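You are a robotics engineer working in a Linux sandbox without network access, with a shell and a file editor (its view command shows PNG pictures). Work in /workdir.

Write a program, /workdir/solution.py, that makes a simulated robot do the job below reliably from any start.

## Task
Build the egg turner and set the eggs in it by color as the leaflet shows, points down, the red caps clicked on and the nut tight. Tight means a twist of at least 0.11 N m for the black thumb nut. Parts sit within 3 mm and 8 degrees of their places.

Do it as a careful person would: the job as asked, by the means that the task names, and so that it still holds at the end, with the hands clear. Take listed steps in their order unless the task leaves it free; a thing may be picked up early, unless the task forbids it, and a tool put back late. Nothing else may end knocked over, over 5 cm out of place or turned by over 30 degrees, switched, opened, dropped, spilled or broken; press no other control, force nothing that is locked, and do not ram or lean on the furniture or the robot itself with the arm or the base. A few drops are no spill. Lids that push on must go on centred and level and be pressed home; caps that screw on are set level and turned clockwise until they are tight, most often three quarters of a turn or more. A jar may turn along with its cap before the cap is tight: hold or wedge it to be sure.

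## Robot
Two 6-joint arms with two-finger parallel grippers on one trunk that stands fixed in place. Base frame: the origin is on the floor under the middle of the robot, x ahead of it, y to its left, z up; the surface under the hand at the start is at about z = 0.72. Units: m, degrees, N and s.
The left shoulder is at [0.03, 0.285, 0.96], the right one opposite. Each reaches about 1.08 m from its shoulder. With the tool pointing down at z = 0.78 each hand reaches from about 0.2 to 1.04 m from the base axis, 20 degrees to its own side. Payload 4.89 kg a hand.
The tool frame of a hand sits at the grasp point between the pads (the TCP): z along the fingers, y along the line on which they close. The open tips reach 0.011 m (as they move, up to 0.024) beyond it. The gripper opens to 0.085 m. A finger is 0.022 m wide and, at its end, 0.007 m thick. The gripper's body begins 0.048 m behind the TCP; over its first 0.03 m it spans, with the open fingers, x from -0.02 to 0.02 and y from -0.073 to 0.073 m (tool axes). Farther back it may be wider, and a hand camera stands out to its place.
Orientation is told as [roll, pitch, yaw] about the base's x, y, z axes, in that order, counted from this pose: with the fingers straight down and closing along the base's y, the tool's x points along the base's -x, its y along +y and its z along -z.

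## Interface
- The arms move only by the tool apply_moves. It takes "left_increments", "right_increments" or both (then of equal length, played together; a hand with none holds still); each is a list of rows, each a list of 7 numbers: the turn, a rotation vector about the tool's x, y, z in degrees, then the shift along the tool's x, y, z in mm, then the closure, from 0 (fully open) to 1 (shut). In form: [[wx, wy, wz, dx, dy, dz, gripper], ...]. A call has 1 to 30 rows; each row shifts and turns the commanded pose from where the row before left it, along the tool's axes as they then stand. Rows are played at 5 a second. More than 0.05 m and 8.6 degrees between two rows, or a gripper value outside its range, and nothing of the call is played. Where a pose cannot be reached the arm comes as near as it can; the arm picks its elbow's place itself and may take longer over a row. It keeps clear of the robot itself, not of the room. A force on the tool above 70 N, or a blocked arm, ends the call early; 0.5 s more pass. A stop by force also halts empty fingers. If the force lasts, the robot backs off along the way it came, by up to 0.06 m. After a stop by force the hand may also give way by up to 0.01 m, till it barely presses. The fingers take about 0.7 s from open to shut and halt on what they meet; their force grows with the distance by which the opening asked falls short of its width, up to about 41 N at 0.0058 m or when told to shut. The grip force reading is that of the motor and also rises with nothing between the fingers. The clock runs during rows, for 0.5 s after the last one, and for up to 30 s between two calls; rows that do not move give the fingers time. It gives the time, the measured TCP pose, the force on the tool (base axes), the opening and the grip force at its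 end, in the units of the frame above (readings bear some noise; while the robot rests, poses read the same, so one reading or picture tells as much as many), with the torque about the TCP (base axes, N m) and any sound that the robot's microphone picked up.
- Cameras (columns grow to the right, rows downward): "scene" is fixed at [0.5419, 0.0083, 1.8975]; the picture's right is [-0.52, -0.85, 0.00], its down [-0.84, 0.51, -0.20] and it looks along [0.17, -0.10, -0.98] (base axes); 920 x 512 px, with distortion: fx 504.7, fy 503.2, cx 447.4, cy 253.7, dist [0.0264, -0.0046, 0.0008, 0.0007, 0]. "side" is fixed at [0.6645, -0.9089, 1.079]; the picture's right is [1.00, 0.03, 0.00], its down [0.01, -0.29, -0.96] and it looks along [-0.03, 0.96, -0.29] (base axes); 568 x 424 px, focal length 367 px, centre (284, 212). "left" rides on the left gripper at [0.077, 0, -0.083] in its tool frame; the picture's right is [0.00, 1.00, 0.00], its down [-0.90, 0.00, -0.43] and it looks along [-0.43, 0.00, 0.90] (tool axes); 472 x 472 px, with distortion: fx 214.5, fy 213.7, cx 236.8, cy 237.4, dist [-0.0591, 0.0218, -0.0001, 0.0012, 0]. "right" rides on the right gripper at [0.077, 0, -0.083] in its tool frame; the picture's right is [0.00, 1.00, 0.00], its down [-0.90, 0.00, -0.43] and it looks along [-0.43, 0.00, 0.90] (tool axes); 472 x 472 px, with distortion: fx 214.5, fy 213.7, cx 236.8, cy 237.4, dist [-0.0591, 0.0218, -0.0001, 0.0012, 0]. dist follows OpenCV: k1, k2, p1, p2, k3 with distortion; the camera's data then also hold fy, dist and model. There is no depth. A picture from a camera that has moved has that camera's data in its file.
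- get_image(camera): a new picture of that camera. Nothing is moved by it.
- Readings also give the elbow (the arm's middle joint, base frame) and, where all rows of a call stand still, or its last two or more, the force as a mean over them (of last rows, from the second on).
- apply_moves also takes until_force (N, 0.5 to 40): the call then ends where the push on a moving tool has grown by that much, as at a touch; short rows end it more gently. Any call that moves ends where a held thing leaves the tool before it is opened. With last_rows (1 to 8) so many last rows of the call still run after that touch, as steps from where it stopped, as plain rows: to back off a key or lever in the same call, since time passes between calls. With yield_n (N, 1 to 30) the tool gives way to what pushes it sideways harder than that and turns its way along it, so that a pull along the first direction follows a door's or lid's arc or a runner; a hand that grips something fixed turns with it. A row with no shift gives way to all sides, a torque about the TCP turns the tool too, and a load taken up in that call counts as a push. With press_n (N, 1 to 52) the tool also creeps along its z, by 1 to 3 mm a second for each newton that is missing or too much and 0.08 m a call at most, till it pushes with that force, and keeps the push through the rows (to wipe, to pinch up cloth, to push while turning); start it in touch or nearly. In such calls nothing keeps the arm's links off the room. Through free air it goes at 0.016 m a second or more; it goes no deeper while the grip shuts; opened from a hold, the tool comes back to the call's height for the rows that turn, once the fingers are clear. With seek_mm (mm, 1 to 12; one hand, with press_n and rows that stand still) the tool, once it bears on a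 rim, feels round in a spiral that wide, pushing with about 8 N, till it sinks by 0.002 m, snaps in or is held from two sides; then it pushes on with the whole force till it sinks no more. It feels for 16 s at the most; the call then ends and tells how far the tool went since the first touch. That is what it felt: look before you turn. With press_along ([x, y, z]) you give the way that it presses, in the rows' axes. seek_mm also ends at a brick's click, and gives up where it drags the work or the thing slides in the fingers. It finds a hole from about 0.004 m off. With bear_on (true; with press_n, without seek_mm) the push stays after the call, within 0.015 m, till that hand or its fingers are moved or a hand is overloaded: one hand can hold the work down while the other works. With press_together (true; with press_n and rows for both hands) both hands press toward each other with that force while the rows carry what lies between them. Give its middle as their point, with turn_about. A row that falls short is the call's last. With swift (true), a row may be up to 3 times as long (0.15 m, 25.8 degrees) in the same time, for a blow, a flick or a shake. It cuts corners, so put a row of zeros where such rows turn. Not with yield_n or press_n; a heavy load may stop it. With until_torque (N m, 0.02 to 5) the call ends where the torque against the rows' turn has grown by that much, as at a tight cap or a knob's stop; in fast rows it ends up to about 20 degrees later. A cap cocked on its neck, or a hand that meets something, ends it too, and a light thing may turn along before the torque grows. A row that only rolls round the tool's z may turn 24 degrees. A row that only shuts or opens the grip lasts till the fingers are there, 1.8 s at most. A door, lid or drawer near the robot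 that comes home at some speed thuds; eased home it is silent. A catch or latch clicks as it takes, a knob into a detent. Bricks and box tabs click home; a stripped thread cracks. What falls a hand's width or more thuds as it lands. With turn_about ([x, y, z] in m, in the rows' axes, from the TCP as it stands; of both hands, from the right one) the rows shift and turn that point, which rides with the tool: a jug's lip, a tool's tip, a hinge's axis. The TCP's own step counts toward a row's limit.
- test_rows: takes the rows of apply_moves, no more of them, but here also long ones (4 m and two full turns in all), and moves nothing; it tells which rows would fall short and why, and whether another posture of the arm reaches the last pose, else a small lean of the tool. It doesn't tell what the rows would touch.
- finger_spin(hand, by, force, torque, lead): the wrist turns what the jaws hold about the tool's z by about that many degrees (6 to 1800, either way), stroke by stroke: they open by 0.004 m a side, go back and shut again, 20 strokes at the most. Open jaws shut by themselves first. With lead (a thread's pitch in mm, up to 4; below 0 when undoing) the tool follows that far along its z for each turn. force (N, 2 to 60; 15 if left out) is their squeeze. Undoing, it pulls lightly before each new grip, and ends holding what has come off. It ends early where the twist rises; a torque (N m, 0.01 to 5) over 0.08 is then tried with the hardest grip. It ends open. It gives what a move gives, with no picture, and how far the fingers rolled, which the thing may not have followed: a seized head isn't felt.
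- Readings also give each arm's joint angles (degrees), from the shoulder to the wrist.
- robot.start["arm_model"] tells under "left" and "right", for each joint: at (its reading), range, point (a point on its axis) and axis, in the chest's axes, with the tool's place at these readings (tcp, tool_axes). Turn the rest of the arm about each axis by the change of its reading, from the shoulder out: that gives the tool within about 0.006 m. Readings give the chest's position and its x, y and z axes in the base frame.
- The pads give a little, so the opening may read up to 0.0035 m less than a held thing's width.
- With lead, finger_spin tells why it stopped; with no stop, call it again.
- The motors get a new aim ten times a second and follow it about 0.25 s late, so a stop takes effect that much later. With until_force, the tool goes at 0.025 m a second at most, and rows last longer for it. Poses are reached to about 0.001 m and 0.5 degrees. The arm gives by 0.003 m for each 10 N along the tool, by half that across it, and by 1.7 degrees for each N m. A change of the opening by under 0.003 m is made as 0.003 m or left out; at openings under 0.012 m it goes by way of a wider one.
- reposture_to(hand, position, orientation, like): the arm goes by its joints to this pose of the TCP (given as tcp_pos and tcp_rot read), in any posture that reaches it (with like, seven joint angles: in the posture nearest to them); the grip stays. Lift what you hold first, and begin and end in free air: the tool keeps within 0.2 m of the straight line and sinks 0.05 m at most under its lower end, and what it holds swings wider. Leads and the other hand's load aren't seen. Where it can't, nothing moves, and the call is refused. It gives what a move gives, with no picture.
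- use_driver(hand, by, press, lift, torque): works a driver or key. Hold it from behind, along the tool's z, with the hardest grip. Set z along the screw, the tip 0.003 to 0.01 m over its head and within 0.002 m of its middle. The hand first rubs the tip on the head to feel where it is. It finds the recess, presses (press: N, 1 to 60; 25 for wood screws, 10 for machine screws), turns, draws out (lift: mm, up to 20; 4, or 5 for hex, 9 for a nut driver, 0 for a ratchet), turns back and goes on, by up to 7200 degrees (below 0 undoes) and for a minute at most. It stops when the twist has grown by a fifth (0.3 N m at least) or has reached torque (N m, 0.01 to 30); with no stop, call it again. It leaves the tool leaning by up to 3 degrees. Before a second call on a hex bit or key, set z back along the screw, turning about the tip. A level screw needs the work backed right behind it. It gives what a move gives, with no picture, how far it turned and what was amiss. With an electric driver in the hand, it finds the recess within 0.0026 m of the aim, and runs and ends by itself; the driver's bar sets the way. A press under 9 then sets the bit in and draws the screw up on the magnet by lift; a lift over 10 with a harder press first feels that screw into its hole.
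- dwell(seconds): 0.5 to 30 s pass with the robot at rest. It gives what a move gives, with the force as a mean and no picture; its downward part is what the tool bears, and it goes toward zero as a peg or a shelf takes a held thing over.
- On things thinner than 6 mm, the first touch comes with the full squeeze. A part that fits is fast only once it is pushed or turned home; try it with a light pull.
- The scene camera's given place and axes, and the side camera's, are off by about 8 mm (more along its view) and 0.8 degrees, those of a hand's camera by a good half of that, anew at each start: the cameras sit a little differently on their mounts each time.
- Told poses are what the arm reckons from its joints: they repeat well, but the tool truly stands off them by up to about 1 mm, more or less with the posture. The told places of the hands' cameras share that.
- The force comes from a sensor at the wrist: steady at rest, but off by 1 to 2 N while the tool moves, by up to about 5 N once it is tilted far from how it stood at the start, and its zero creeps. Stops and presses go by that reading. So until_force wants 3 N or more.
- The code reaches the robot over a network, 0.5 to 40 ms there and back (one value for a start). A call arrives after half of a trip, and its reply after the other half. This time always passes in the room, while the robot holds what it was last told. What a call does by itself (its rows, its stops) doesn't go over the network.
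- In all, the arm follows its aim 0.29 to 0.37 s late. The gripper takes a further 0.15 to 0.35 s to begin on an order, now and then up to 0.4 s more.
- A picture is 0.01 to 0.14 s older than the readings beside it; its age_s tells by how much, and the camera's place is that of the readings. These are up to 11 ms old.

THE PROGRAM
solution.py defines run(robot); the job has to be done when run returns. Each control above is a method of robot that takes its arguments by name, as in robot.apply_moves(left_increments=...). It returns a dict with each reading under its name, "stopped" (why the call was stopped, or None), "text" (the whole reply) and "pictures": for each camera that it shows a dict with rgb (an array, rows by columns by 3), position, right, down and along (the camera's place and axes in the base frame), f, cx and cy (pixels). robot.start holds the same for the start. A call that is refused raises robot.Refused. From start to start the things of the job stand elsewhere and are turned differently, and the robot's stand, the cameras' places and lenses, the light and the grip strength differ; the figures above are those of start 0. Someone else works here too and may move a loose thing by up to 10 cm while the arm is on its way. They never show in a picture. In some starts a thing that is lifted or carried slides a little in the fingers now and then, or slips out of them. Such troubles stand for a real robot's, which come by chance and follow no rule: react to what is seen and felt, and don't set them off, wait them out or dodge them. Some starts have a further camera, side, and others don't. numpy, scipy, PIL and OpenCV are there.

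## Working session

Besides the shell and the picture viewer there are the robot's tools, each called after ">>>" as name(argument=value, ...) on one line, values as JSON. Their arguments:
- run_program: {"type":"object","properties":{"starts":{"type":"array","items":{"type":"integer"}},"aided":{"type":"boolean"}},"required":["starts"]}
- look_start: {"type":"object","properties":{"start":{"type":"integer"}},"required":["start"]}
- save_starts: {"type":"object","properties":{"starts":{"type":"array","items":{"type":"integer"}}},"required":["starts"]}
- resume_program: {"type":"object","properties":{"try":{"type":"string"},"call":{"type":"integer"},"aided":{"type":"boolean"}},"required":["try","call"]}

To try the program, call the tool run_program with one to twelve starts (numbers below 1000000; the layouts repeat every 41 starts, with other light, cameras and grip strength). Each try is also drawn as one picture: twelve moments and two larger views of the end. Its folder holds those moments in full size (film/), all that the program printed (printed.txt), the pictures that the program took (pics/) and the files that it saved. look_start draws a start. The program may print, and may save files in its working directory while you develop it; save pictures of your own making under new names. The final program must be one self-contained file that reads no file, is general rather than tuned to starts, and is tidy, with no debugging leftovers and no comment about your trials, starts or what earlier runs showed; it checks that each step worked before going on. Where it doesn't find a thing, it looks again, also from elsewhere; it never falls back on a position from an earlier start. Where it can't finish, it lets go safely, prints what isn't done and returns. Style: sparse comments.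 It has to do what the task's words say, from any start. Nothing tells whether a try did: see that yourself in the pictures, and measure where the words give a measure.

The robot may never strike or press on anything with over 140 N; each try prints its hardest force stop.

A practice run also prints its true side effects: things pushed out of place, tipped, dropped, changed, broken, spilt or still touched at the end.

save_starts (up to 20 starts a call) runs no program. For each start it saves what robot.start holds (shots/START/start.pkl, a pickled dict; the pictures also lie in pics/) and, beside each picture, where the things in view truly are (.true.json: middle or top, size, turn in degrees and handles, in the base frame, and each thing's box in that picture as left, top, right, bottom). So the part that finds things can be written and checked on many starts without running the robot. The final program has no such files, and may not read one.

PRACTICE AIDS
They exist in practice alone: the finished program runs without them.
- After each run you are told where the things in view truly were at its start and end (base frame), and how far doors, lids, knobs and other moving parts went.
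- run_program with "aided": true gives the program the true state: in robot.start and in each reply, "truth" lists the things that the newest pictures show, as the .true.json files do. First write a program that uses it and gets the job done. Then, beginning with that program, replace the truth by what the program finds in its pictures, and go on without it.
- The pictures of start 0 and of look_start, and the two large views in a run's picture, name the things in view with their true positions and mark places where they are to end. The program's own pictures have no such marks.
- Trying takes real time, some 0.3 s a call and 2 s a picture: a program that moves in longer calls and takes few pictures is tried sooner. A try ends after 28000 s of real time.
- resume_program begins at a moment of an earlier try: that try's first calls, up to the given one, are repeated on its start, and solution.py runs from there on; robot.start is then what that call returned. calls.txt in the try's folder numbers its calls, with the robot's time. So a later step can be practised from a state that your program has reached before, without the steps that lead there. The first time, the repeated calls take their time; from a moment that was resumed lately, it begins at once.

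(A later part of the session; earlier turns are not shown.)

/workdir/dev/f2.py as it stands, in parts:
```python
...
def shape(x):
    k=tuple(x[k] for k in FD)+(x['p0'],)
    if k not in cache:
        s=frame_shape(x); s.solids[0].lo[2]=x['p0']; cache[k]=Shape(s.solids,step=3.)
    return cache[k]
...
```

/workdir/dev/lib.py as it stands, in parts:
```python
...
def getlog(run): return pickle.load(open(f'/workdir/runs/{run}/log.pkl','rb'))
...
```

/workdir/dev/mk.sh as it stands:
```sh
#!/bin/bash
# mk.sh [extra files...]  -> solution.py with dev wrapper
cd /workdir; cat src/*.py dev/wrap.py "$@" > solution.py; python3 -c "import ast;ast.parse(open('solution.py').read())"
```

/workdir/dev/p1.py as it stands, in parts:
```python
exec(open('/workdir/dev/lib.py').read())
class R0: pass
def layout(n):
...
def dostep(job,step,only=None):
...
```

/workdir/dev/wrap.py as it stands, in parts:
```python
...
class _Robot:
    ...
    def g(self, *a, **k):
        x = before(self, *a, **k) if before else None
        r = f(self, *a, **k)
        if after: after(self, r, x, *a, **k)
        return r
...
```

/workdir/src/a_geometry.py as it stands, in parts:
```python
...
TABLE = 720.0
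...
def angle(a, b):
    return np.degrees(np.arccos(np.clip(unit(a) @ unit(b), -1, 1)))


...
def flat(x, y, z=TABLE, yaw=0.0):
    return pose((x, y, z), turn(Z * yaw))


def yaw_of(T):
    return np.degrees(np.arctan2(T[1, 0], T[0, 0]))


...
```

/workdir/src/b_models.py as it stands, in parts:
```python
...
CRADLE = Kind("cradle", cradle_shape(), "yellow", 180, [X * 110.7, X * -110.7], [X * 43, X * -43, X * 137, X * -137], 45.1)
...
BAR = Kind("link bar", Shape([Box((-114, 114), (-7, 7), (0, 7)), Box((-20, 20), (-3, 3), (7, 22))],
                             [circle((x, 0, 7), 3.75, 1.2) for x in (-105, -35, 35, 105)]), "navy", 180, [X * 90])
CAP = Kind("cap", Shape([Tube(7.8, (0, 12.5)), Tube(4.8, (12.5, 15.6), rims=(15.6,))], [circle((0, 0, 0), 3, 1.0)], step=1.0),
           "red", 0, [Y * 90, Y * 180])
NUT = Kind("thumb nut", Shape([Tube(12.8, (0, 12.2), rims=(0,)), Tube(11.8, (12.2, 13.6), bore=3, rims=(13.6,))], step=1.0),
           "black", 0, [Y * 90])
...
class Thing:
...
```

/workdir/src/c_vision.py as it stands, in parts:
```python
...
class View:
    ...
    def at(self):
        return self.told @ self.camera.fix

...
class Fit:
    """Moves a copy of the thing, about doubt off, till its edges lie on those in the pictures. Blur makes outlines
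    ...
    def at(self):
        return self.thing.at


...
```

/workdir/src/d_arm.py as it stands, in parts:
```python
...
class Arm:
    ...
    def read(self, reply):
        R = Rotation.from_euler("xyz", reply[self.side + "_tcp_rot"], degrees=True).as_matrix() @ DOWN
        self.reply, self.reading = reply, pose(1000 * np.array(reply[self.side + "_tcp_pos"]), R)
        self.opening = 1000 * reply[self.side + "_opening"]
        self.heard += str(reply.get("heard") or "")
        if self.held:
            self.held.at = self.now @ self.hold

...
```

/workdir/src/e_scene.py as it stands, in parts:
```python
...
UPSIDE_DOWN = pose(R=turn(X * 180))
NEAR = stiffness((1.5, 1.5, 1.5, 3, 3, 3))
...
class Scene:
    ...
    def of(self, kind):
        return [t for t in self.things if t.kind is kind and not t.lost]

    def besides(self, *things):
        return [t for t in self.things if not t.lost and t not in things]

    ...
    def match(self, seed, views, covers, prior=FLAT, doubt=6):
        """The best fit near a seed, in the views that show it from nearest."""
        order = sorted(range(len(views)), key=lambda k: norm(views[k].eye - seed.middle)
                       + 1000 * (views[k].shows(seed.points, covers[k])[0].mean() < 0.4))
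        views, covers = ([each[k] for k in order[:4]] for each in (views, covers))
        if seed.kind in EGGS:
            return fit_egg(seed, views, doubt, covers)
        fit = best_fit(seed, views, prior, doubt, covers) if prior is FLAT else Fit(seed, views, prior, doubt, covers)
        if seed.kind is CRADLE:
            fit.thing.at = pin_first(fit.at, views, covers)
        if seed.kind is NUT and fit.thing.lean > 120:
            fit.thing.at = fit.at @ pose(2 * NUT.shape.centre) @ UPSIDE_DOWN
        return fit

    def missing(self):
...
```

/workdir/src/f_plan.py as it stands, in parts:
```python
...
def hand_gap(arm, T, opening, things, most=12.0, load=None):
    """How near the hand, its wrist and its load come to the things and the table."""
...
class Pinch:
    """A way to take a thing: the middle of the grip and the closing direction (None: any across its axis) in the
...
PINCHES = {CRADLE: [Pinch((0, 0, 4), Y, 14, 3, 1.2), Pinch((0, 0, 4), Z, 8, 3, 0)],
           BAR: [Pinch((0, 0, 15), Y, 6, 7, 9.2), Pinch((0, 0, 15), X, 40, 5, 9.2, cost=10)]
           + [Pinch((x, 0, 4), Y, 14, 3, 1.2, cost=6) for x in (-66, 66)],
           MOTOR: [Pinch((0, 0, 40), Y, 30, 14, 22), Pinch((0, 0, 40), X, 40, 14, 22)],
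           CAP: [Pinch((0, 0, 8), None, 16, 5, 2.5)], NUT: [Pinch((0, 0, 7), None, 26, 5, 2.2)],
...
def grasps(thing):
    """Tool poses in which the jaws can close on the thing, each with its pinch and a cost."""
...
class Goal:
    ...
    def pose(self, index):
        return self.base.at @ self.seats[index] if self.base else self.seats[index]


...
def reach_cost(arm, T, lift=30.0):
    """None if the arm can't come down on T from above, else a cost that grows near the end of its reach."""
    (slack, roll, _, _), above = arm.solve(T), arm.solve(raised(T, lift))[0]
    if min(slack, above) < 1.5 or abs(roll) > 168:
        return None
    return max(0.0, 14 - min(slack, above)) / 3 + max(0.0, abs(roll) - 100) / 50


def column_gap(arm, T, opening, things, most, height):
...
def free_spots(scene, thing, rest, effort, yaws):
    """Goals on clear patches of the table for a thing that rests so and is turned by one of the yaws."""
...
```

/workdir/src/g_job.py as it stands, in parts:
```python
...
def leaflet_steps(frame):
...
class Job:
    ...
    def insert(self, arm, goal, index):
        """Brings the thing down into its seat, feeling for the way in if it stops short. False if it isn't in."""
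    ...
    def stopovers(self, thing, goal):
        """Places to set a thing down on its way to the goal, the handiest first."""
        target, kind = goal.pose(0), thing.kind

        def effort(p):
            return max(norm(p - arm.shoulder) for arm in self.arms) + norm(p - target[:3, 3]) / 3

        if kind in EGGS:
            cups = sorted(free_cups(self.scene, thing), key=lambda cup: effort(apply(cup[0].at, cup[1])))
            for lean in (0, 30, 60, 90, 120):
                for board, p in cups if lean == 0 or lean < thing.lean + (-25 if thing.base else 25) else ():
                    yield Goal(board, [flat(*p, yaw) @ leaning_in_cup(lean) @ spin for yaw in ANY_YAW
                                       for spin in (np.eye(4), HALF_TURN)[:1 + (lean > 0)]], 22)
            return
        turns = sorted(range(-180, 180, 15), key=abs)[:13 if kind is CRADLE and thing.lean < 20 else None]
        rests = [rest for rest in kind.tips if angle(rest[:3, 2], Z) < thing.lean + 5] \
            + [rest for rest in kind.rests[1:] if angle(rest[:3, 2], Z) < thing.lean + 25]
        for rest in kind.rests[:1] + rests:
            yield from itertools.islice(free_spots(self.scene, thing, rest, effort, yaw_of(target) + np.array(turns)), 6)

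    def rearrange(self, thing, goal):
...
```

```bash
cd /workdir && cat > /tmp/e1.py <<'EOF'
import sys; sys.path.insert(0,'/workdir/dev'); from ed import sub
sub('src/g_job.py',
("""        turns = sorted(range(-180, 180, 15), key=abs)[:13 if kind is CRADLE and thing.lean < 20 else None]
        rests = [rest for rest in kind.tips if angle(rest[:3, 2], Z) < thing.lean + 5] \\
            + [rest for rest in kind.rests[1:] if angle(rest[:3, 2], Z) < thing.lean + 25]
        for rest in kind.rests[:1] + rests:
            yield from itertools.islice(free_spots(self.scene, thing, rest, effort, yaw_of(target) + np.array(turns)), 6)
""","""        turns = np.array(sorted(range(-180, 180, 15), key=abs))
        for rest in sorted(kind.rests + kind.tips, key=lambda rest: angle(rest[:3, 2], Z)):
            lean, yaws = angle(rest[:3, 2], Z), yaw_of(target) + turns[:13 if kind is CRADLE and thing.lean < 20 else None]
            if lean > max(20, thing.lean - 20):
                yaws = turns[:5] - np.degrees(np.arctan2(-rest[1, 2], -rest[0, 2]))
            if lean < thing.lean + 25:
                yield from itertools.islice(free_spots(self.scene, thing, rest, effort, yaws), 6)
"""))
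sub('src/e_scene.py',
("""        if seed.kind is NUT and fit.thing.lean > 120:
            fit.thing.at = fit.at @ pose(2 * NUT.shape.centre) @ UPSIDE_DOWN
        return fit
""","""        flipped = Thing(seed.kind, fit.at @ pose(2 * seed.shape.centre) @ UPSIDE_DOWN)
        if seed.kind is NUT and fit.thing.lean > 120:
            fit.thing = flipped
        if seed.kind is CAP and prior is not NEAR:
            fit = max(fit, Fit(flipped, views, prior, 1.5, covers), key=lambda f: f.score - 0.08 * (f.thing.lean > 120))
        return fit
"""))
EOF
python3 /tmp/e1.py && (python3 dev/p1.py "[0,5,7,11,12]" side > /tmp/o1.txt & python3 dev/p1.py "[13,15,16,17,18]" side > /tmp/o2.txt; wait; cat /tmp/o1.txt /tmp/o2.txt)
```

```text
0 [799.  -5.]  | L L L21/47>L43/0>L | m R42/48>R b L48/42>L8/8 | c R4/4 R54/36>R42/48>R8/8 FAIL | n R>L48/42>R | e R R R8/8 R R R t13
5 [683. 101.]  | L L L21/47>L43/0>L | m R24/66>R b L42/48>L | c L L42/48>L L42/48>L>L42/48>L | n R48/42>R | e R R R R R R t13
7 [742.  50.]  L18/64> | L L L31/51>L43/0>L | m R>R42/48>R b L42/48>L | c R R42/48>R4/4 R42/48>R>R54/36>L | n R48/42>R | e R R R4/4 R R R t14
11 [691. 102.]  | L L L21/47>L47/47>L44/12>L13/13 | m R42/48>R b FAIL | c R L42/48>L R54/36>R>R48/42>R8/8 | n R>R48/42>R | e R R R4/4 R R R t21
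12 [694. 113.]  | L L L31/51>L43/0>L | m L42/48>L b L42/48>L | c L8/8 L>L42/48>L L42/48>L>L42/48>L | n R48/42>R | e R R R8/8 R R R t12
13 [693.  44.]  L55/26> | L L L24/48>L43/6>L | m R6/6>R54/36>R b L48/42>L | c R R48/42>R R42/48>R42/48>R4/4 | n R48/42>R | e R R R R R R t14
15 [793.  46.]  | L L L21/47>L43/0>L | m L42/48>L13/13 b L42/48>L | c R4/4 L12/12>L42/48>L R12/12>R42/48>R42/48>L | n R48/42>R | e R R4/4 R13/13 R R R t26
16 [791. 102.]  R24/50> | L L21/47>L43/0>L L>L | m R42/48>R b FAIL | c R8/8 R6/6>R42/48>L R42/48>R42/48>L | n R>R48/42>R | e R L L13/13 L L R8/8 t13
17 [836.  54.]  | L L L21/47>L43/0>L | m R>R54/36>R8/8 b L48/42>L13/13 | c R13/13 R42/48>R42/48>L4/4 FAIL | n R48/42>R4/4 | e R4/4 L L L R R8/8 t15
18 [691.  98.]  | L L L27/50>L43/0>L | m R30/30>R30/60>R b L48/42>L | c R R>R42/48>R R42/48>R48/42>R8/8 | n L48/42>L | e L L L L4/4 R R t11
```

```bash
cd /workdir && cat > /tmp/t1.py <<'EOF'
__name__='x'
exec(open('/workdir/dev/p1.py').read())
for n in (11,16):
    job,ok=layout(n); S=job.scene; job.steps=leaflet_steps(S.frame)
    t=S.of(BAR)[0]; t.at=flat(*t.at[:2,3],TABLE,yaw_of(t.at))@BAR.rests[1]
    for st in job.steps[:4]: dostep(job,st)
    print(t.middle,yaw_of(t.at),t.at[:3,2])
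    G=list(grasps(t)); print(len(G),[ (round(angle(T[:3,2],-Z)),[reach_cost(a,T) is not None for a in job.arms], round(hand_gap(job.arms[0],T,p.width+9,[t],2.0),1), round(column_gap(job.arms[0],T,p.width+9,S.besides(t),7.,85),1)) for T,p,c in G[::2]])
    print([ (angle(g.seats[0][:3,2],Z).round(),g.seats[0][:2,3].round(),len(g.seats)) for g in job.stopovers(t,job.steps[4])])
EOF
python3 /tmp/t1.py
```

```text
[798.55 550.92 727.  ] 129.0 [0.78 0.63 0.  ]
22 [(48, [False, False], 2.0, 7.0), (6, [True, False], np.float64(-3.3), 7.0), (6, [True, False], np.float64(-3.2), 7.0), (18, [True, False], np.float64(-3.0), 7.0), (30, [True, False], np.float64(-3.2), 7.0), (42, [True, False], np.float64(-3.1), 7.0), (42, [True, False], np.float64(-3.1), 7.0), (30, [True, False], np.float64(-3.2), 7.0), (18, [True, False], np.float64(-3.0), 7.0), (6, [True, False], np.float64(-3.2), 7.0), (6, [True, False], np.float64(-3.3), 7.0)]
[(np.float64(0.0), array([505., -40.]), 4), (np.float64(0.0), array([505.,  65.]), 4), (np.float64(0.0), array([505., -75.]), 4), (np.float64(0.0), array([505., 100.]), 4), (np.float64(0.0), array([505., 135.]), 4), (np.float64(0.0), array([ 505., -110.]), 4), (np.float64(90.0), array([505., -40.]), 2), (np.float64(90.0), array([505.,  65.]), 1), (np.float64(90.0), array([540., -40.]), 1), (np.float64(90.0), array([505., -75.]), 2), (np.float64(90.0), array([505., 100.]), 1), (np.float64(90.0), array([540., -75.]), 2)]
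[875.03 588.57 727.  ] 164.0 [0.28 0.96 0.  ]
22 [(48, [False, False], 2.0, 7.0), (6, [True, False], np.float64(-3.3), 7.0), (6, [True, False], np.float64(-3.2), 7.0), (18, [True, False], np.float64(-3.0), 7.0), (30, [True, False], np.float64(-3.2), 7.0), (42, [True, False], np.float64(-3.1), 7.0), (42, [True, False], np.float64(-3.1), 7.0), (30, [True, False], np.float64(-3.2), 7.0), (18, [True, False], np.float64(-3.0), 7.0), (6, [True, False], np.float64(-3.2), 7.0), (6, [True, False], np.float64(-3.3), 7.0)]
[(np.float64(0.0), array([505.,  -5.]), 4), (np.float64(0.0), array([540.,  -5.]), 4), (np.float64(0.0), array([505.,  30.]), 4), (np.float64(0.0), array([540.,  30.]), 4), (np.float64(0.0), array([505., -40.]), 6), (np.float64(0.0), array([575.,  -5.]), 6), (np.float64(90.0), array([505.,  -5.]), 1), (np.float64(90.0), array([540.,  -5.]), 1), (np.float64(90.0), array([505.,  30.]), 2), (np.float64(90.0), array([540.,  30.]), 1), (np.float64(90.0), array([505., -40.]), 2), (np.float64(90.0), array([575.,  -5.]), 2)]
```

```bash
cd /workdir && cat > /tmp/e1.py <<'EOF'
import sys; sys.path.insert(0,'/workdir/dev'); from ed import sub
sub('src/f_plan.py',
("""           BAR: [Pinch((0, 0, 15), Y, 6, 7, 9.2), Pinch((0, 0, 15), X, 40, 5, 9.2, cost=10)]
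           + [Pinch((x, 0, 4), Y, 14, 3, 1.2, cost=6) for x in (-66, 66)],
""","""           BAR: [Pinch((0, 0, 15), Y, 6, 7, 9.2)] + [Pinch((0, 0, z), X, 40, 5, 9.2, cost=z - 5) for z in (15, 20)]
           + [Pinch((x, 0, 4), Y, 14, 3, 1.2, cost=6) for x in (-66, 66)],
"""))
EOF
python3 /tmp/e1.py && python3 dev/p1.py "[11,16]" side
dev/mk.sh
```

```text
11 [691. 102.]  | L L L21/47>L47/47>L44/12>L13/13 | m R42/48>R b L36/54>L | c R L42/48>L R54/36>R>R48/42>R8/8 | n R>R48/42>R | e R R R4/4 R R R t18
16 [791. 102.]  R24/50> | L L21/47>L43/0>L L>L | m R42/48>R b L30/60>L | c R13/13 R6/6>R42/48>L R42/48>R42/48>L | n R>R48/42>R | e R R13/13 L13/13 L L R8/8 t15
```

>>> run_program(starts=[58,67,55,77,45,47])

```text
start 58: the program ran to its end; ended at 900 s after 430 calls; force stops 0; side effects: none; picture: runs/012_start58/film.png
truly, at the start (base frame, m): yellow egg cradle middle [0.661, 0.254, 0.752], turned 95.0 degrees; yellow egg cradle middle [0.918, 0.356, 0.752], turned -100.0 degrees; yellow egg cradle middle [0.844, 0.442, 0.752], turned 94.0 degrees; turner motor middle [0.867, -0.478, 0.758], turned 17.0 degrees; blue link bar middle [0.882, 0.555, 0.731], turned -159.0 degrees; brown setting egg middle [0.853, -0.245, 0.758], turned -90.0 degrees; brown setting egg middle [0.579, -0.266, 0.748], turned -54.0 degrees; blue setting egg middle [0.677, -0.08, 0.748], turned -139.0 degrees; blue setting egg middle [0.853, -0.32, 0.758], turned -90.0 degrees; white setting egg middle [0.853, -0.17, 0.758], turned -90.0 degrees; white setting egg middle [0.679, -0.186, 0.748], turned 162.0 degrees; red pin cap middle [0.994, -0.095, 0.728], turned 77.0 degrees; red pin cap middle [0.93, -0.153, 0.728], turned 2.0 degrees; red pin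 cap middle [0.939, -0.243, 0.728], turned 162.0 degrees; black thumb nut middle [0.871, -0.405, 0.727], turned 2.0 degrees; six-cup egg board middle [0.815, -0.245, 0.732], turned -90.0 degrees
truly, at the end (base frame, m): yellow egg cradle middle [0.841, 0.085, 0.772], turned -90.0 degrees; yellow egg cradle middle [0.841, 0.016, 0.772], turned -90.0 degrees; yellow egg cradle middle [0.84, 0.155, 0.772], turned -90.0 degrees; turner motor middle [0.915, -0.054, 0.766], turned 91.0 degrees; blue link bar middle [0.915, 0.05, 0.797], turned 90.0 degrees; brown setting egg middle [0.803, 0.155, 0.763], turned -75.0 degrees; brown setting egg middle [0.877, 0.155, 0.763], turned -23.0 degrees; blue setting egg middle [0.878, 0.085, 0.763], turned -139.0 degrees; blue setting egg middle [0.804, 0.085, 0.763], turned -41.0 degrees; white setting egg middle [0.878, 0.016, 0.763], turned -75.0 degrees; white setting egg middle [0.803, 0.016, 0.763], turned 177.0 degrees; red pin cap middle [0.916, 0.085, 0.802], turned 97.0 degrees; red pin cap middle [0.915, 0.156, 0.802], turned 36.0 degrees; red pin cap middle [0.916, 0.016, 0.802], turned -168.0 degrees; black thumb nut middle [0.915, -0.054, 0.801], turned 0.0 degrees
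cradle 1: the cradle wasn't where it had been
cradle 3: the cradle slipped out
link bar: the link bar slipped out
front blue egg: the blue egg slipped out
the egg turner is built and loaded

start 67: the program ran to its end; ended at 5237 s after 2659 calls; force stops 0; side effects: turner blue egg1 broken; picture: runs/012_start67/film.png
truly, at the start (base frame, m): yellow egg cradle middle [0.791, 0.338, 0.752], turned -119.0 degrees; yellow egg cradle middle [0.8, 0.646, 0.752], turned 100.0 degrees; yellow egg cradle middle [0.742, 0.487, 0.752], turned -92.0 degrees; turner motor middle [0.593, -0.373, 0.758], turned -7.0 degrees; blue link bar middle [0.701, 0.568, 0.731], turned 179.0 degrees; brown setting egg middle [0.803, -0.195, 0.758], turned -90.0 degrees; brown setting egg middle [0.604, -0.33, 0.741], turned 166.0 degrees; blue setting egg middle [0.613, -0.135, 0.748], turned 141.0 degrees; blue setting egg middle [0.874, -0.213, 0.748], turned -94.0 degrees; white setting egg middle [0.803, -0.12, 0.758], turned -90.0 degrees; white setting egg middle [0.728, -0.195, 0.758], turned -90.0 degrees; red pin cap middle [0.923, -0.027, 0.728], turned -133.0 degrees; red pin cap middle [0.877, -0.102, 0.728], turned 126.0 degrees; red pin cap middle [0.993, -0.071, 0.728], turned 72.0 degrees; black thumb nut middle [0.89, -0.343, 0.727], turned 179.0 degrees; six-cup egg board middle [0.765, -0.195, 0.732], turned -90.0 degrees
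truly, at the end (base frame, m): yellow egg cradle middle [0.787, 0.135, 0.772], turned -90.0 degrees; yellow egg cradle middle [0.786, 0.205, 0.772], turned -90.0 degrees; yellow egg cradle middle [0.787, 0.065, 0.772], turned -90.0 degrees; turner motor middle [0.863, -0.004, 0.766], turned 89.0 degrees; blue link bar middle [0.861, 0.1, 0.797], turned 90.0 degrees; brown setting egg middle [0.823, 0.206, 0.763], turned -60.0 degrees; brown setting egg middle [0.604, -0.33, 0.741], turned 166.0 degrees; blue setting egg middle [-9.801, -6.108, -59.972], turned 147.0 degrees; blue setting egg middle [0.824, 0.136, 0.763], turned -79.0 degrees; white setting egg middle [0.824, 0.066, 0.763], turned -59.0 degrees; white setting egg middle [0.75, 0.065, 0.763], turned -75.0 degrees; red pin cap middle [0.862, 0.136, 0.802], turned 179.0 degrees; red pin cap middle [0.862, 0.066, 0.802], turned 81.0 degrees; red pin cap middle [0.861, 0.206, 0.802], turned 88.0 degrees; black thumb nut middle [0.863, -0.004, 0.801], turned 177.0 degrees
motor: the motor wasn't where it had been
front blue egg: the blue egg slipped out
front blue egg: no blue egg was found
front blue egg: no blue egg was found
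front blue egg: no blue egg was found
front blue egg: no blue egg was found
front blue egg: no blue egg was found
front blue egg: no blue egg was found
front blue egg: no blue egg was found
not done: front blue egg, front brown egg

start 55: the program ran to its end; ended at 728 s after 334 calls; force stops 0; side effects: none; picture: runs/012_start55/film.png
truly, at the start (base frame, m): yellow egg cradle middle [0.701, 0.295, 0.752], turned -82.0 degrees; yellow egg cradle middle [0.72, 0.401, 0.752], turned -91.0 degrees; yellow egg cradle middle [0.736, 0.473, 0.752], turned -89.0 degrees; turner motor middle [0.879, -0.325, 0.758], turned 9.0 degrees; blue link bar middle [0.764, 0.601, 0.731], turned -142.0 degrees; brown setting egg middle [0.753, -0.195, 0.758], turned -90.0 degrees; brown setting egg middle [0.678, -0.27, 0.758], turned -90.0 degrees; blue setting egg middle [0.529, 0.014, 0.748], turned 128.0 degrees; blue setting egg middle [0.866, -0.264, 0.748], turned -90.0 degrees; white setting egg middle [0.753, -0.12, 0.758], turned -90.0 degrees; white setting egg middle [0.73, -0.158, 0.754], turned 103.0 degrees; red pin cap middle [0.865, 0.005, 0.728], turned -172.0 degrees; red pin cap middle [0.83, -0.127, 0.728], turned 89.0 degrees; red pin cap middle [0.96, -0.112, 0.728], turned 127.0 degrees; black thumb nut middle [0.683, -0.394, 0.727], turned 93.0 degrees; egg turner frame middle [0.74, 0.1, 0.751], turned -90.0 degrees
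truly, at the end (base frame, m): yellow egg cradle middle [0.74, 0.065, 0.772], turned -90.0 degrees; yellow egg cradle middle [0.74, 0.135, 0.772], turned -90.0 degrees; yellow egg cradle middle [0.74, 0.205, 0.772], turned -90.0 degrees; turner motor middle [0.815, -0.005, 0.766], turned 89.0 degrees; blue link bar middle [0.816, 0.1, 0.797], turned 90.0 degrees; brown setting egg middle [0.777, 0.206, 0.763], turned -15.0 degrees; brown setting egg middle [0.703, 0.205, 0.763], turned -60.0 degrees; blue setting egg middle [0.777, 0.135, 0.763], turned 128.0 degrees; blue setting egg middle [0.703, 0.136, 0.763], turned -60.0 degrees; white setting egg middle [0.777, 0.065, 0.763], turned -135.0 degrees; white setting egg middle [0.703, 0.065, 0.763], turned 125.0 degrees; red pin cap middle [0.815, 0.065, 0.802], turned 143.0 degrees; red pin cap middle [0.815, 0.135, 0.802], turned 78.0 degrees; red pin cap middle [0.815, 0.205, 0.802], turned 163.0 degrees; black thumb nut middle [0.815, -0.005, 0.801], turned 110.0 degrees; long white divider middle [0.77, -0.759, 0.75], turned 0.0 degrees
the egg turner is built and loaded

start 77: the program ran to its end; ended at 651 s after 307 calls; force stops 0; side effects: none; picture: runs/012_start77/film.png
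truly, at the start (base frame, m): yellow egg cradle middle [0.824, 0.287, 0.752], turned -87.0 degrees; yellow egg cradle middle [0.781, 0.36, 0.752], turned 89.0 degrees; yellow egg cradle middle [1.004, 0.479, 0.752], turned 52.0 degrees; turner motor middle [0.676, -0.359, 0.758], turned -117.0 degrees; blue link bar middle [0.705, 0.458, 0.731], turned -27.0 degrees; brown setting egg middle [0.803, -0.195, 0.758], turned -90.0 degrees; brown setting egg middle [0.728, -0.27, 0.758], turned -90.0 degrees; blue setting egg middle [0.543, -0.041, 0.748], turned -79.0 degrees; blue setting egg middle [1.007, -0.171, 0.748], turned 158.0 degrees; white setting egg middle [0.803, -0.12, 0.758], turned -90.0 degrees; white setting egg middle [0.643, -0.186, 0.748], turned -160.0 degrees; red pin cap middle [0.926, 0.013, 0.728], turned 0.0 degrees; red pin cap middle [0.863, -0.101, 0.728], turned 156.0 degrees; red pin cap middle [0.935, -0.09, 0.728], turned -8.0 degrees; black thumb nut middle [0.9, -0.412, 0.727], turned -29.0 degrees; egg turner frame middle [0.79, 0.1, 0.751], turned -90.0 degrees
truly, at the end (base frame, m): yellow egg cradle middle [0.79, 0.065, 0.772], turned -90.0 degrees; yellow egg cradle middle [0.79, 0.135, 0.772], turned -90.0 degrees; yellow egg cradle middle [0.79, 0.205, 0.772], turned -90.0 degrees; turner motor middle [0.865, -0.005, 0.766], turned -91.0 degrees; blue link bar middle [0.865, 0.1, 0.797], turned -90.0 degrees; brown setting egg middle [0.753, 0.205, 0.763], turned -60.0 degrees; brown setting egg middle [0.827, 0.205, 0.763], turned -60.0 degrees; blue setting egg middle [0.827, 0.135, 0.763], turned -79.0 degrees; blue setting egg middle [0.753, 0.135, 0.763], turned 173.0 degrees; white setting egg middle [0.753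, 0.065, 0.763], turned -75.0 degrees; white setting egg middle [0.827, 0.065, 0.763], turned -144.0 degrees; red pin cap middle [0.865, 0.066, 0.802], turned -55.0 degrees; red pin cap middle [0.865, 0.135, 0.802], turned -129.0 degrees; red pin cap middle [0.865, 0.205, 0.802], turned 11.0 degrees; black thumb nut middle [0.865, -0.005, 0.801], turned -10.0 degrees
motor: the fingers met something over the motor
the egg turner is built and loaded

start 45: the program ran to its end; ended at 765 s after 371 calls; force stops 0; side effects: none; picture: runs/012_start45/film.png
truly, at the start (base frame, m): yellow egg cradle middle [0.79, 0.191, 0.752], turned -89.0 degrees; yellow egg cradle middle [0.719, 0.283, 0.752], turned -89.0 degrees; yellow egg cradle middle [0.766, 0.354, 0.752], turned -91.0 degrees; turner motor middle [0.537, -0.312, 0.758], turned -56.0 degrees; blue link bar middle [1.019, 0.349, 0.731], turned -10.0 degrees; brown setting egg middle [0.803, -0.295, 0.758], turned -90.0 degrees; brown setting egg middle [0.61, -0.399, 0.748], turned 124.0 degrees; blue setting egg middle [0.558, -0.155, 0.741], turned 11.0 degrees; blue setting egg middle [0.741, -0.466, 0.741], turned 105.0 degrees; white setting egg middle [0.877, -0.224, 0.748], turned -176.0 degrees; white setting egg middle [0.728, -0.295, 0.758], turned -90.0 degrees; red pin cap middle [0.954, -0.098, 0.728], turned -13.0 degrees; red pin cap middle [0.919, -0.155, 0.728], turned -67.0 degrees; red pin cap middle [0.97, -0.236, 0.728], turned -95.0 degrees; black thumb nut middle [0.792, -0.494, 0.727], turned 38.0 degrees; six-cup egg board middle [0.765, -0.295, 0.732], turned -90.0 degrees
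truly, at the end (base frame, m): yellow egg cradle middle [0.79, 0.035, 0.772], turned -90.0 degrees; yellow egg cradle middle [0.79, 0.106, 0.772], turned -90.0 degrees; yellow egg cradle middle [0.79, -0.034, 0.772], turned -90.0 degrees; turner motor middle [0.865, -0.104, 0.766], turned -90.0 degrees; blue link bar middle [0.865, 0.0, 0.797], turned -90.0 degrees; brown setting egg middle [0.827, 0.106, 0.763], turned -75.0 degrees; brown setting egg middle [0.753, 0.106, 0.763], turned 154.0 degrees; blue setting egg middle [0.753, 0.035, 0.763], turned 48.0 degrees; blue setting egg middle [0.828, 0.035, 0.763], turned 64.0 degrees; white setting egg middle [0.827, -0.034, 0.763], turned -161.0 degrees; white setting egg middle [0.753, -0.035, 0.763], turned -75.0 degrees; red pin cap middle [0.865, 0.106, 0.802], turned -16.0 degrees; red pin cap middle [0.865, -0.034, 0.802], turned -3.0 degrees; red pin cap middle [0.865, 0.035, 0.802], turned -81.0 degrees; black thumb nut middle [0.865, -0.104, 0.801], turned 65.0 degrees
cradle 3: the cradle wasn't where it had been
the egg turner is built and loaded

start 47: the program ran to its end; ended at 798 s after 404 calls; force stops 0; side effects: none; picture: runs/012_start47/film.png
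truly, at the start (base frame, m): yellow egg cradle middle [0.776, 0.293, 0.752], turned -91.0 degrees; yellow egg cradle middle [0.797, 0.387, 0.752], turned 89.0 degrees; yellow egg cradle middle [0.604, 0.453, 0.752], turned -88.0 degrees; turner motor middle [0.885, -0.224, 0.758], turned -81.0 degrees; blue link bar middle [0.799, 0.563, 0.731], turned 167.0 degrees; brown setting egg middle [0.784, -0.18, 0.748], turned 155.0 degrees; brown setting egg middle [0.622, -0.451, 0.741], turned -51.0 degrees; blue setting egg middle [0.592, -0.14, 0.758], turned -86.0 degrees; blue setting egg middle [0.793, -0.261, 0.748], turned 36.0 degrees; white setting egg middle [0.667, -0.135, 0.758], turned -86.0 degrees; white setting egg middle [0.597, -0.214, 0.758], turned -86.0 degrees; red pin cap middle [0.859, 0.081, 0.728], turned 14.0 degrees; red pin cap middle [0.85, 0.044, 0.728], turned 131.0 degrees; red pin cap middle [0.837, -0.022, 0.728], turned 32.0 degrees; black thumb nut middle [0.9, -0.348, 0.727], turned -52.0 degrees; six-cup egg board middle [0.634, -0.212, 0.732], turned -86.0 degrees
truly, at the end (base frame, m): yellow egg cradle middle [0.691, 0.136, 0.772], turned -90.0 degrees; yellow egg cradle middle [0.691, 0.206, 0.772], turned -90.0 degrees; yellow egg cradle middle [0.691, 0.065, 0.772], turned -90.0 degrees; turner motor middle [0.765, -0.004, 0.766], turned -90.0 degrees; blue link bar middle [0.766, 0.1, 0.797], turned 90.0 degrees; brown setting egg middle [0.727, 0.206, 0.763], turned -175.0 degrees; brown setting egg middle [0.654, 0.206, 0.763], turned -45.0 degrees; blue setting egg middle [0.654, 0.136, 0.763], turned -71.0 degrees; blue setting egg middle [0.728, 0.136, 0.763], turned 66.0 degrees; white setting egg middle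 [0.728, 0.066, 0.763], turned -86.0 degrees; white setting egg middle [0.654, 0.065, 0.763], turned -71.0 degrees; red pin cap middle [0.766, 0.066, 0.802], turned 22.0 degrees; red pin cap middle [0.766, 0.135, 0.802], turned 127.0 degrees; red pin cap middle [0.766, 0.206, 0.802], turned 44.0 degrees; black thumb nut middle [0.765, -0.004, 0.801], turned -28.0 degrees; long white divider middle [0.72, -0.759, 0.75], turned 0.0 degrees
link bar: the fingers missed the link bar
thumb nut: the hand had to come again for the thumb nut
thumb nut: the hand had to come again for the thumb nut
thumb nut: the hand had to come again for the thumb nut
thumb nut: the hand had to come again for the thumb nut
thumb nut: the hand had to come again for the thumb nut
the egg turner is built and loaded
```

```bash
cd /workdir; grep -n "ATTEMPT\|MISHAP\|REARR\|SLID\|REVIEW" runs/012_start67/trace.txt | cut -c1-150 | head -70; grep -n -B14 -A12 "blue egg slipped" runs/012_start67/trace.txt | cut -c1-220
```

```text
21:[44 95.0] == REARRANGE brown egg [ 603.92 -328.52  739.77] lean 84
24:[67 143.6] == REARRANGE brown egg [ 603.78 -328.47  740.24] lean 85
27:[89 183.0] == REARRANGE brown egg [ 603.87 -328.48  740.6 ] lean 84
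30:[111 222.3] == REARRANGE brown egg [ 603.82 -328.36  740.06] lean 86
34:[242 447.4] === ATTEMPT cradle 1
48:[259 472.3] === ATTEMPT cradle 2
62:[276 494.5] === ATTEMPT cradle 3
76:[293 524.8] === ATTEMPT motor
81:[314 565.5] !!! MISHAP the motor wasn't where it had been
82:[314 565.5] === ATTEMPT motor
87:[321 576.5]  SLID [ 2.24  0.01 -0.38] [-0.02 -1.68 -0.01]
97:[331 589.7] === ATTEMPT link bar
111:[349 618.4] === ATTEMPT cap 1
127:[367 654.1] === ATTEMPT cap 2
143:[385 689.1] === ATTEMPT cap 3
158:[403 722.2] === ATTEMPT thumb nut
173:[420 774.4] === ATTEMPT thumb nut
179:[430 910.4] === ATTEMPT back white egg
194:[449 932.7] === ATTEMPT back blue egg
208:[466 959.9] === ATTEMPT back brown egg
222:[484 994.6] === ATTEMPT front white egg
236:[501 1016.0] === ATTEMPT front blue egg
246:[644 1293.0] !!! MISHAP the blue egg slipped out
247:[644 1293.0] === ATTEMPT front blue egg
252:[780 1570.7] !!! MISHAP no blue egg was found
253:[780 1570.7] === ATTEMPT front blue egg
258:[916 1853.3] !!! MISHAP no blue egg was found
259:[916 1853.3] === ATTEMPT front blue egg
264:[1052 2137.3] !!! MISHAP no blue egg was found
265:[1052 2137.3] === ATTEMPT front blue egg
270:[1188 2418.8] !!! MISHAP no blue egg was found
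271:[1188 2418.8] === ATTEMPT front blue egg
276:[1324 2696.2] !!! MISHAP no blue egg was found
277:[1324 2696.2] === ATTEMPT front blue egg
282:[1460 2972.2] !!! MISHAP no blue egg was found
283:[1460 2972.2] === ATTEMPT front blue egg
288:[1596 3252.2] !!! MISHAP no blue egg was found
289:[1596 3252.2] === ATTEMPT front brown egg
290:[1596 3252.2] == REARRANGE brown egg [ 604.02 -328.5   740.61] lean 83
295:[1728 3492.2] === ATTEMPT front brown egg
296:[1728 3492.2] == REARRANGE brown egg [ 603.55 -328.41  740.15] lean 83
301:[1860 3735.2] === ATTEMPT front brown egg
302:[1860 3735.2] == REARRANGE brown egg [ 603.72 -328.56  739.82] lean 85
307:[1992 3978.8] === ATTEMPT front brown egg
308:[1992 3978.8] == REARRANGE brown egg [ 603.66 -328.46  739.85] lean 82
313:[2124 4220.2] === ATTEMPT front brown egg
314:[2124 4220.2] == REARRANGE brown egg [ 603.61 -328.39  740.08] lean 82
319:[2256 4466.5] === ATTEMPT front brown egg
320:[2256 4466.5] == REARRANGE brown egg [ 603.56 -328.42  739.96] lean 83
325:[2388 4718.7] === ATTEMPT front brown egg
326:[2388 4718.7] == REARRANGE brown egg [ 603.76 -328.34  740.35] lean 83
331:[2520 4965.4] === ATTEMPT front brown egg
332:[2520 4965.4] == REARRANGE brown egg [ 603.6  -328.38  739.92] lean 83
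337:[2652 5217.7] === REVIEW
232-[497 1013.2]  lowered to -0.2 white egg [-37.   -35.24  42.45] lean [-0.12  0.19]
233-[498 1013.2]  inserted True white egg [-36.93 -35.36  42.73] lean [-0.2  0.2]
234-[501 1016.0]    fit white egg score 0.80 sharp 0.93 seen 1.00 moved [ 0.46 -0.09 -0.01] [-0.02 -0.14 -0.  ]
235-[501 1016.0]  put white egg [-36.54 -35.09  42.59] lean [-0.02 -0.14]
236-[501 1016.0] === ATTEMPT front blue egg
237-[503 1018.5]    fit blue egg score 0.81 sharp 0.93 seen 1.00 moved [ 0.23 -0.44 -0.15] [ 0.1 -0.3  0.1]
238-[503 1018.5]  pick left cost 0.4 at [ 613.37 -133.89  761.47] lean 0 roll -10 thing lean 0
239-[504 1018.5]    apply_moves {'until_force': 5} z 761.9 F [0.3, 1.1, -0.2] open 0.0588 
240-[505 1022.5]    fit blue egg score 0.90 sharp 0.90 seen 1.00 moved [ 0.37 -0.34 -0.47] [ 0.13  0.29 -0.09]
241-[508 1025.2]  gripped 42.5 force 4.7
242-[509 1025.2]    apply_moves {} z 862.1 F [0.7, 0.1, 0.3] open 0.0394 heard: crash | stopped in row 5 (left hand): the held thing left the tool; the commanded pose is now the measured one
243-[510 1028.2]  search [643.53 -75.15 847.82] ['blue egg']
244-[540 1080.6]    fit frame score 0.92 sharp 0.94 seen 1.84 moved [ 0.06 -0.15 -0.01] [0.   0.01 0.04]
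245-[566 1136.2]    fit frame score 0.78 sharp 0.87 seen 1.44 moved [-0.35  0.26 -0.11] [ 0.    0.   -0.11]
246:[644 1293.0] !!! MISHAP the blue egg slipped out
247-[644 1293.0] === ATTEMPT front blue egg
248-[644 1293.0]  search [786.7  101.16 752.32] ['blue egg']
249-[650 1303.8]    fit frame score 0.86 sharp 0.88 seen 1.80 moved [ 0.24 -0.27  0.13] [0.   0.   0.12]
250-[656 1312.8]    fit frame score 0.91 sharp 0.93 seen 1.86 moved [0.04 0.12 0.14] [ 0.    0.01 -0.01]
251-[662 1322.2]    fit frame score 0.80 sharp 0.88 seen 1.41 moved [-0.2  -0.05 -0.1 ] [ 0.01  0.   -0.01]
252-[780 1570.7] !!! MISHAP no blue egg was found
253-[780 1570.7] === ATTEMPT front blue egg
254-[780 1570.7]  search [786.79 100.96 752.49] ['blue egg']
255-[786 1582.4]    fit frame score 0.85 sharp 0.88 seen 1.84 moved [ 0.15 -0.04 -0.12] [-0.    0.    0.05]
256-[792 1592.1]    fit frame score 0.92 sharp 0.93 seen 1.86 moved [-0.01  0.19  0.11] [ 0.    0.01 -0.03]
257-[798 1602.2]    fit frame score 0.80 sharp 0.88 seen 1.43 moved [-0.12 -0.12 -0.13] [ 0.    0.   -0.03]
258-[916 1853.3] !!! MISHAP no blue egg was found
```

View /workdir/runs/012_start67/film.png

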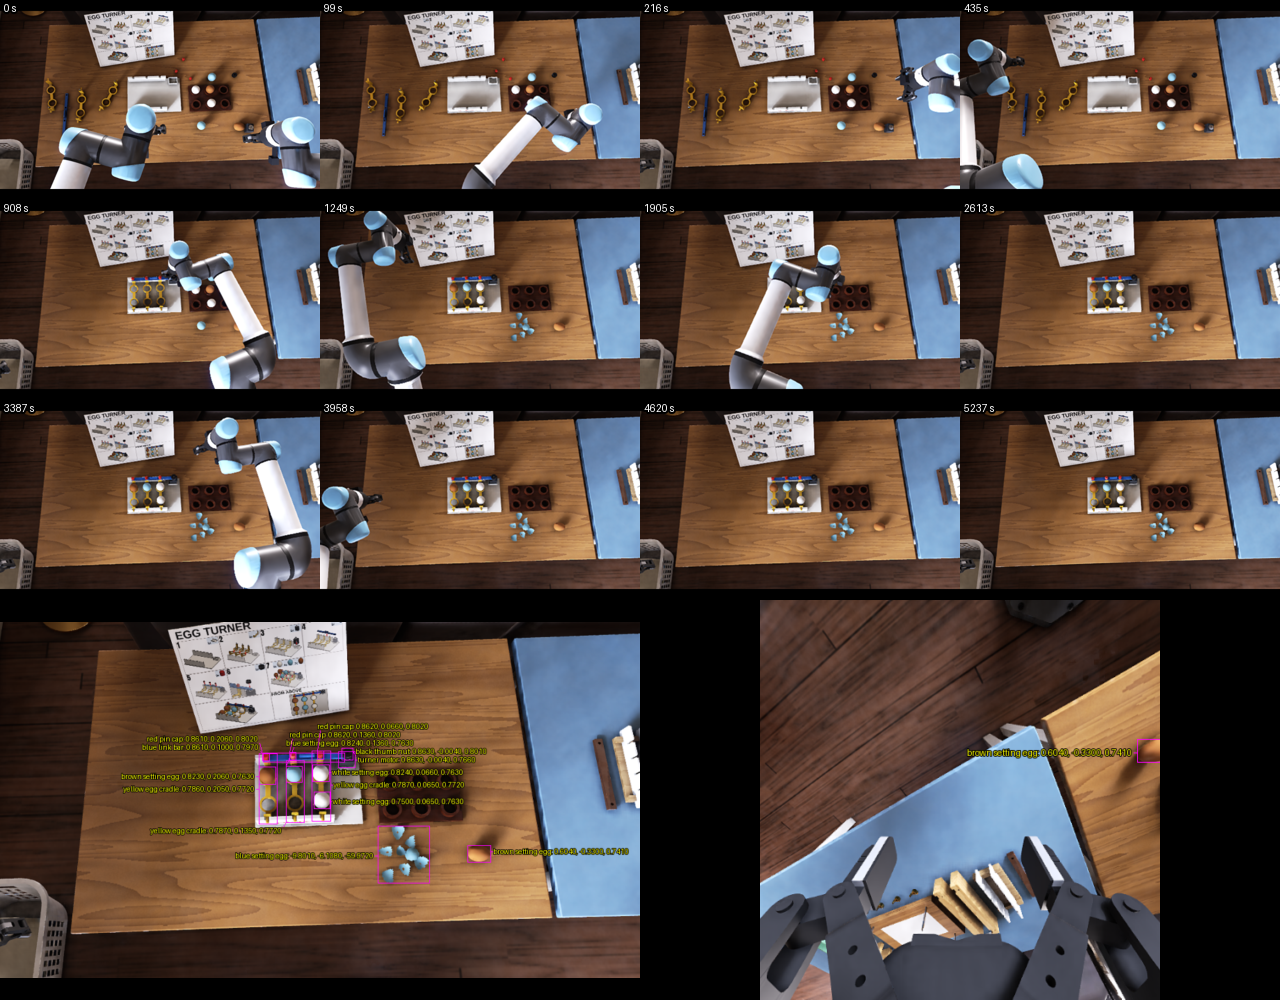

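```bash
cd /workdir && grep -n -B9 -A4 "slipped" runs/012_start58/trace.txt | cut -c1-230; cat > dev/c1.py <<'EOF'
exec(open('/workdir/dev/lib.py').read())
log=getlog(sys.argv[1]); side=sys.argv[2]
for k in range(int(sys.argv[3]),int(sys.argv[4])+1):
    n,kw,r=log['calls'][k-1]
    if side+'_tcp_pos' in r: print(k,n,r['time_s'],len(kw.get(side+'_increments',[])),1000*np.array(r[side+'_tcp_pos']),r[side+'_tcp_rot'],r[side+'_ft_force'],r[side+'_opening'],r[side+'_finger_force'],r.get('heard') or '',(r['stopped'] or '')[:60])
EOF
python3 dev/c1.py 012_start67 left 503 510
```

```text
51-[65 130.9] == REARRANGE cradle [843.9  442.35 752.04] lean 0
52-[67 136.9]    fit cradle score 0.59 sharp 0.87 seen 0.96 moved [-0.19 -0.1   0.12] [-0.   -0.    0.04]
53-[67 136.9]  pick left cost 1.0 at [843.71 442.25 745.84] lean 0 roll -7 thing lean 0
54-[68 136.9]    apply_moves {'until_force': 5} z 745.8 F [-0.5, 0.7, 0.5] open 0.0294 
55-[69 140.8]    fit cradle score 0.68 sharp 0.80 seen 0.82 moved [-0.08  0.05 -0.14] [-0.   -0.    0.09]
56-[72 143.7]  gripped 14.1 force 42.6
57-[73 143.7]    apply_moves {} z 835.1 F [-0.3, 0.5, -0.4] open 0.0 stopped in row 8 (left hand): the held thing left the tool; the commanded pose is now the measured one
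58-[74 147.4]  search [754.31 293.67 841.6 ] ['cradle']
59-[80 157.0]   add cradle [771.01 247.81 733.32] lean 111 yaw 176
60:[80 157.0] !!! MISHAP the cradle slipped out
61-[80 157.0] === ATTEMPT cradle 3
62-[80 157.0] == REARRANGE cradle [771.01 247.81 733.32] lean 111
63-[82 167.7]    fit cradle score 0.65 sharp 0.78 seen 0.86 moved [ 0.12 -0.05 -0.08] [-0.    0.    0.03]
64-[82 167.7]  pick left cost 12.2 at [772.35 266.33 763.23] lean 21 roll 5 thing lean 111
--
105-[137 265.1] === ATTEMPT link bar
106-[140 275.5]    fit link bar score 0.94 sharp 0.95 seen 1.00 moved [ 0.32 -0.5  -0.05] [-0.    0.   -0.16]
107-[140 275.5]  pick left cost 7.2 at [877.27 553.35 755.39] lean 13 roll 3 thing lean 0
108-[141 275.5]    apply_moves {'until_force': 5} z 755.4 F [-0.1, 0.4, 0.3] open 0.0218 
109-[142 279.7]    fit link bar score 0.91 sharp 0.93 seen 0.99 moved [-0.21 -0.14  0.09] [ 0.   -0.    0.05]
110-[145 282.9]  gripped 6.1 force 41.2
111-[146 282.9]    apply_moves {} z 878.8 F [-0.5, 1.3, 0.2] open 0.0 heard: thud | stopped in row 11 (left hand): the held thing left the tool; the commanded pose is now the measured one
112-[147 287.7]  search [897.31 322.7  853.96] ['link bar']
113-[153 297.1]   add link bar [886.03 375.52 726.74] lean 90 yaw -14
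114:[153 297.1] !!! MISHAP the link bar slipped out
115-[153 297.1] === ATTEMPT link bar
116-[153 297.1] == REARRANGE link bar [886.03 375.52 726.74] lean 90
117-[155 300.4]    fit link bar score 0.82 sharp 0.83 seen 1.00 moved [ 0.24  0.36 -0.46] [ 0.   -0.    0.03]
118-[155 300.4]  pick left cost 26.0 at [881.24 354.93 745.77] lean 42 roll 80 thing lean 90
--
279-[356 785.8]    fit blue egg score 0.95 sharp 0.95 seen 1.00 moved [ 0.1  -0.32  0.1 ] [ 0.07 -0.1  -0.03]
280-[356 785.8]  pick right cost 0.3 at [ 851.78 -319.79  770.77] lean 0 roll 17 thing lean 1
281-[357 785.8]    apply_moves {'until_force': 5} z 771.5 F [0.3, 0.2, 0.5] open 0.0582 
282-[358 789.7]    fit blue egg score 0.90 sharp 0.93 seen 1.00 moved [ 0.03 -0.12 -0.29] [ 0.3  -0.47  0.06]
283-[361 792.6]  gripped 42.2 force 7.7
284-[362 792.6]    apply_moves {} z 861.5 F [0.3, 0.1, 0.3] open 0.0397 stopped in row 11 (right hand): the held thing left the tool; the commanded pose is now the measured one
285-[363 796.8]  search [818.17 -35.84 847.34] ['blue egg']
286-[369 806.5]    fit frame score 0.80 sharp 0.83 seen 1.45 moved [-0.65 -0.24  0.17] [-0.    0.01  0.06]
287-[369 806.5]   add blue egg [ 810.11 -108.72  741.66] lean 63 yaw 1
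288:[369 806.5] !!! MISHAP the blue egg slipped out
289-[369 806.5] === ATTEMPT front blue egg
290-[369 806.5] == REARRANGE blue egg [ 810.11 -108.72  741.66] lean 63
291-[375 815.3]    fit blue egg score 0.92 sharp 0.92 seen 1.00 moved [ 0.26 -0.3   0.06] [-1.04  0.02  0.03]
292-[375 815.3]  pick right cost 11.1 at [ 810.34 -103.86  752.61] lean 24 roll 67 thing lean 64
504 apply_moves 1022.5 14 [ 613.1 -134.5  761.9] [-0.1, 0.0, -44.9] [0.3, 1.1, -0.2] 0.0588 0.0  
506 apply_moves 1023.9 1 [ 613.1 -134.5  762.1] [-0.1, 0.0, -45.4] [0.0, 1.0, 0.0] 0.0425 5.7  
507 apply_moves 1025.2 3 [ 613.  -134.6  801.8] [-0.1, 0.0, -45.4] [0.1, 0.7, -1.0] 0.0425 4.7  
509 apply_moves 1027.0 14 [643.2 -75.4 862.1] [-0.2, -0.3, -38.8] [0.7, 0.1, 0.3] 0.0394 0.0 crash stopped in row 5 (left hand): the held thing left the tool; 
510 apply_moves 1028.2 3 [643.5 -75.  912.1] [-0.2, -0.3, -38.8] [0.4, 0.6, -1.3] 0.0394 0.1  
```

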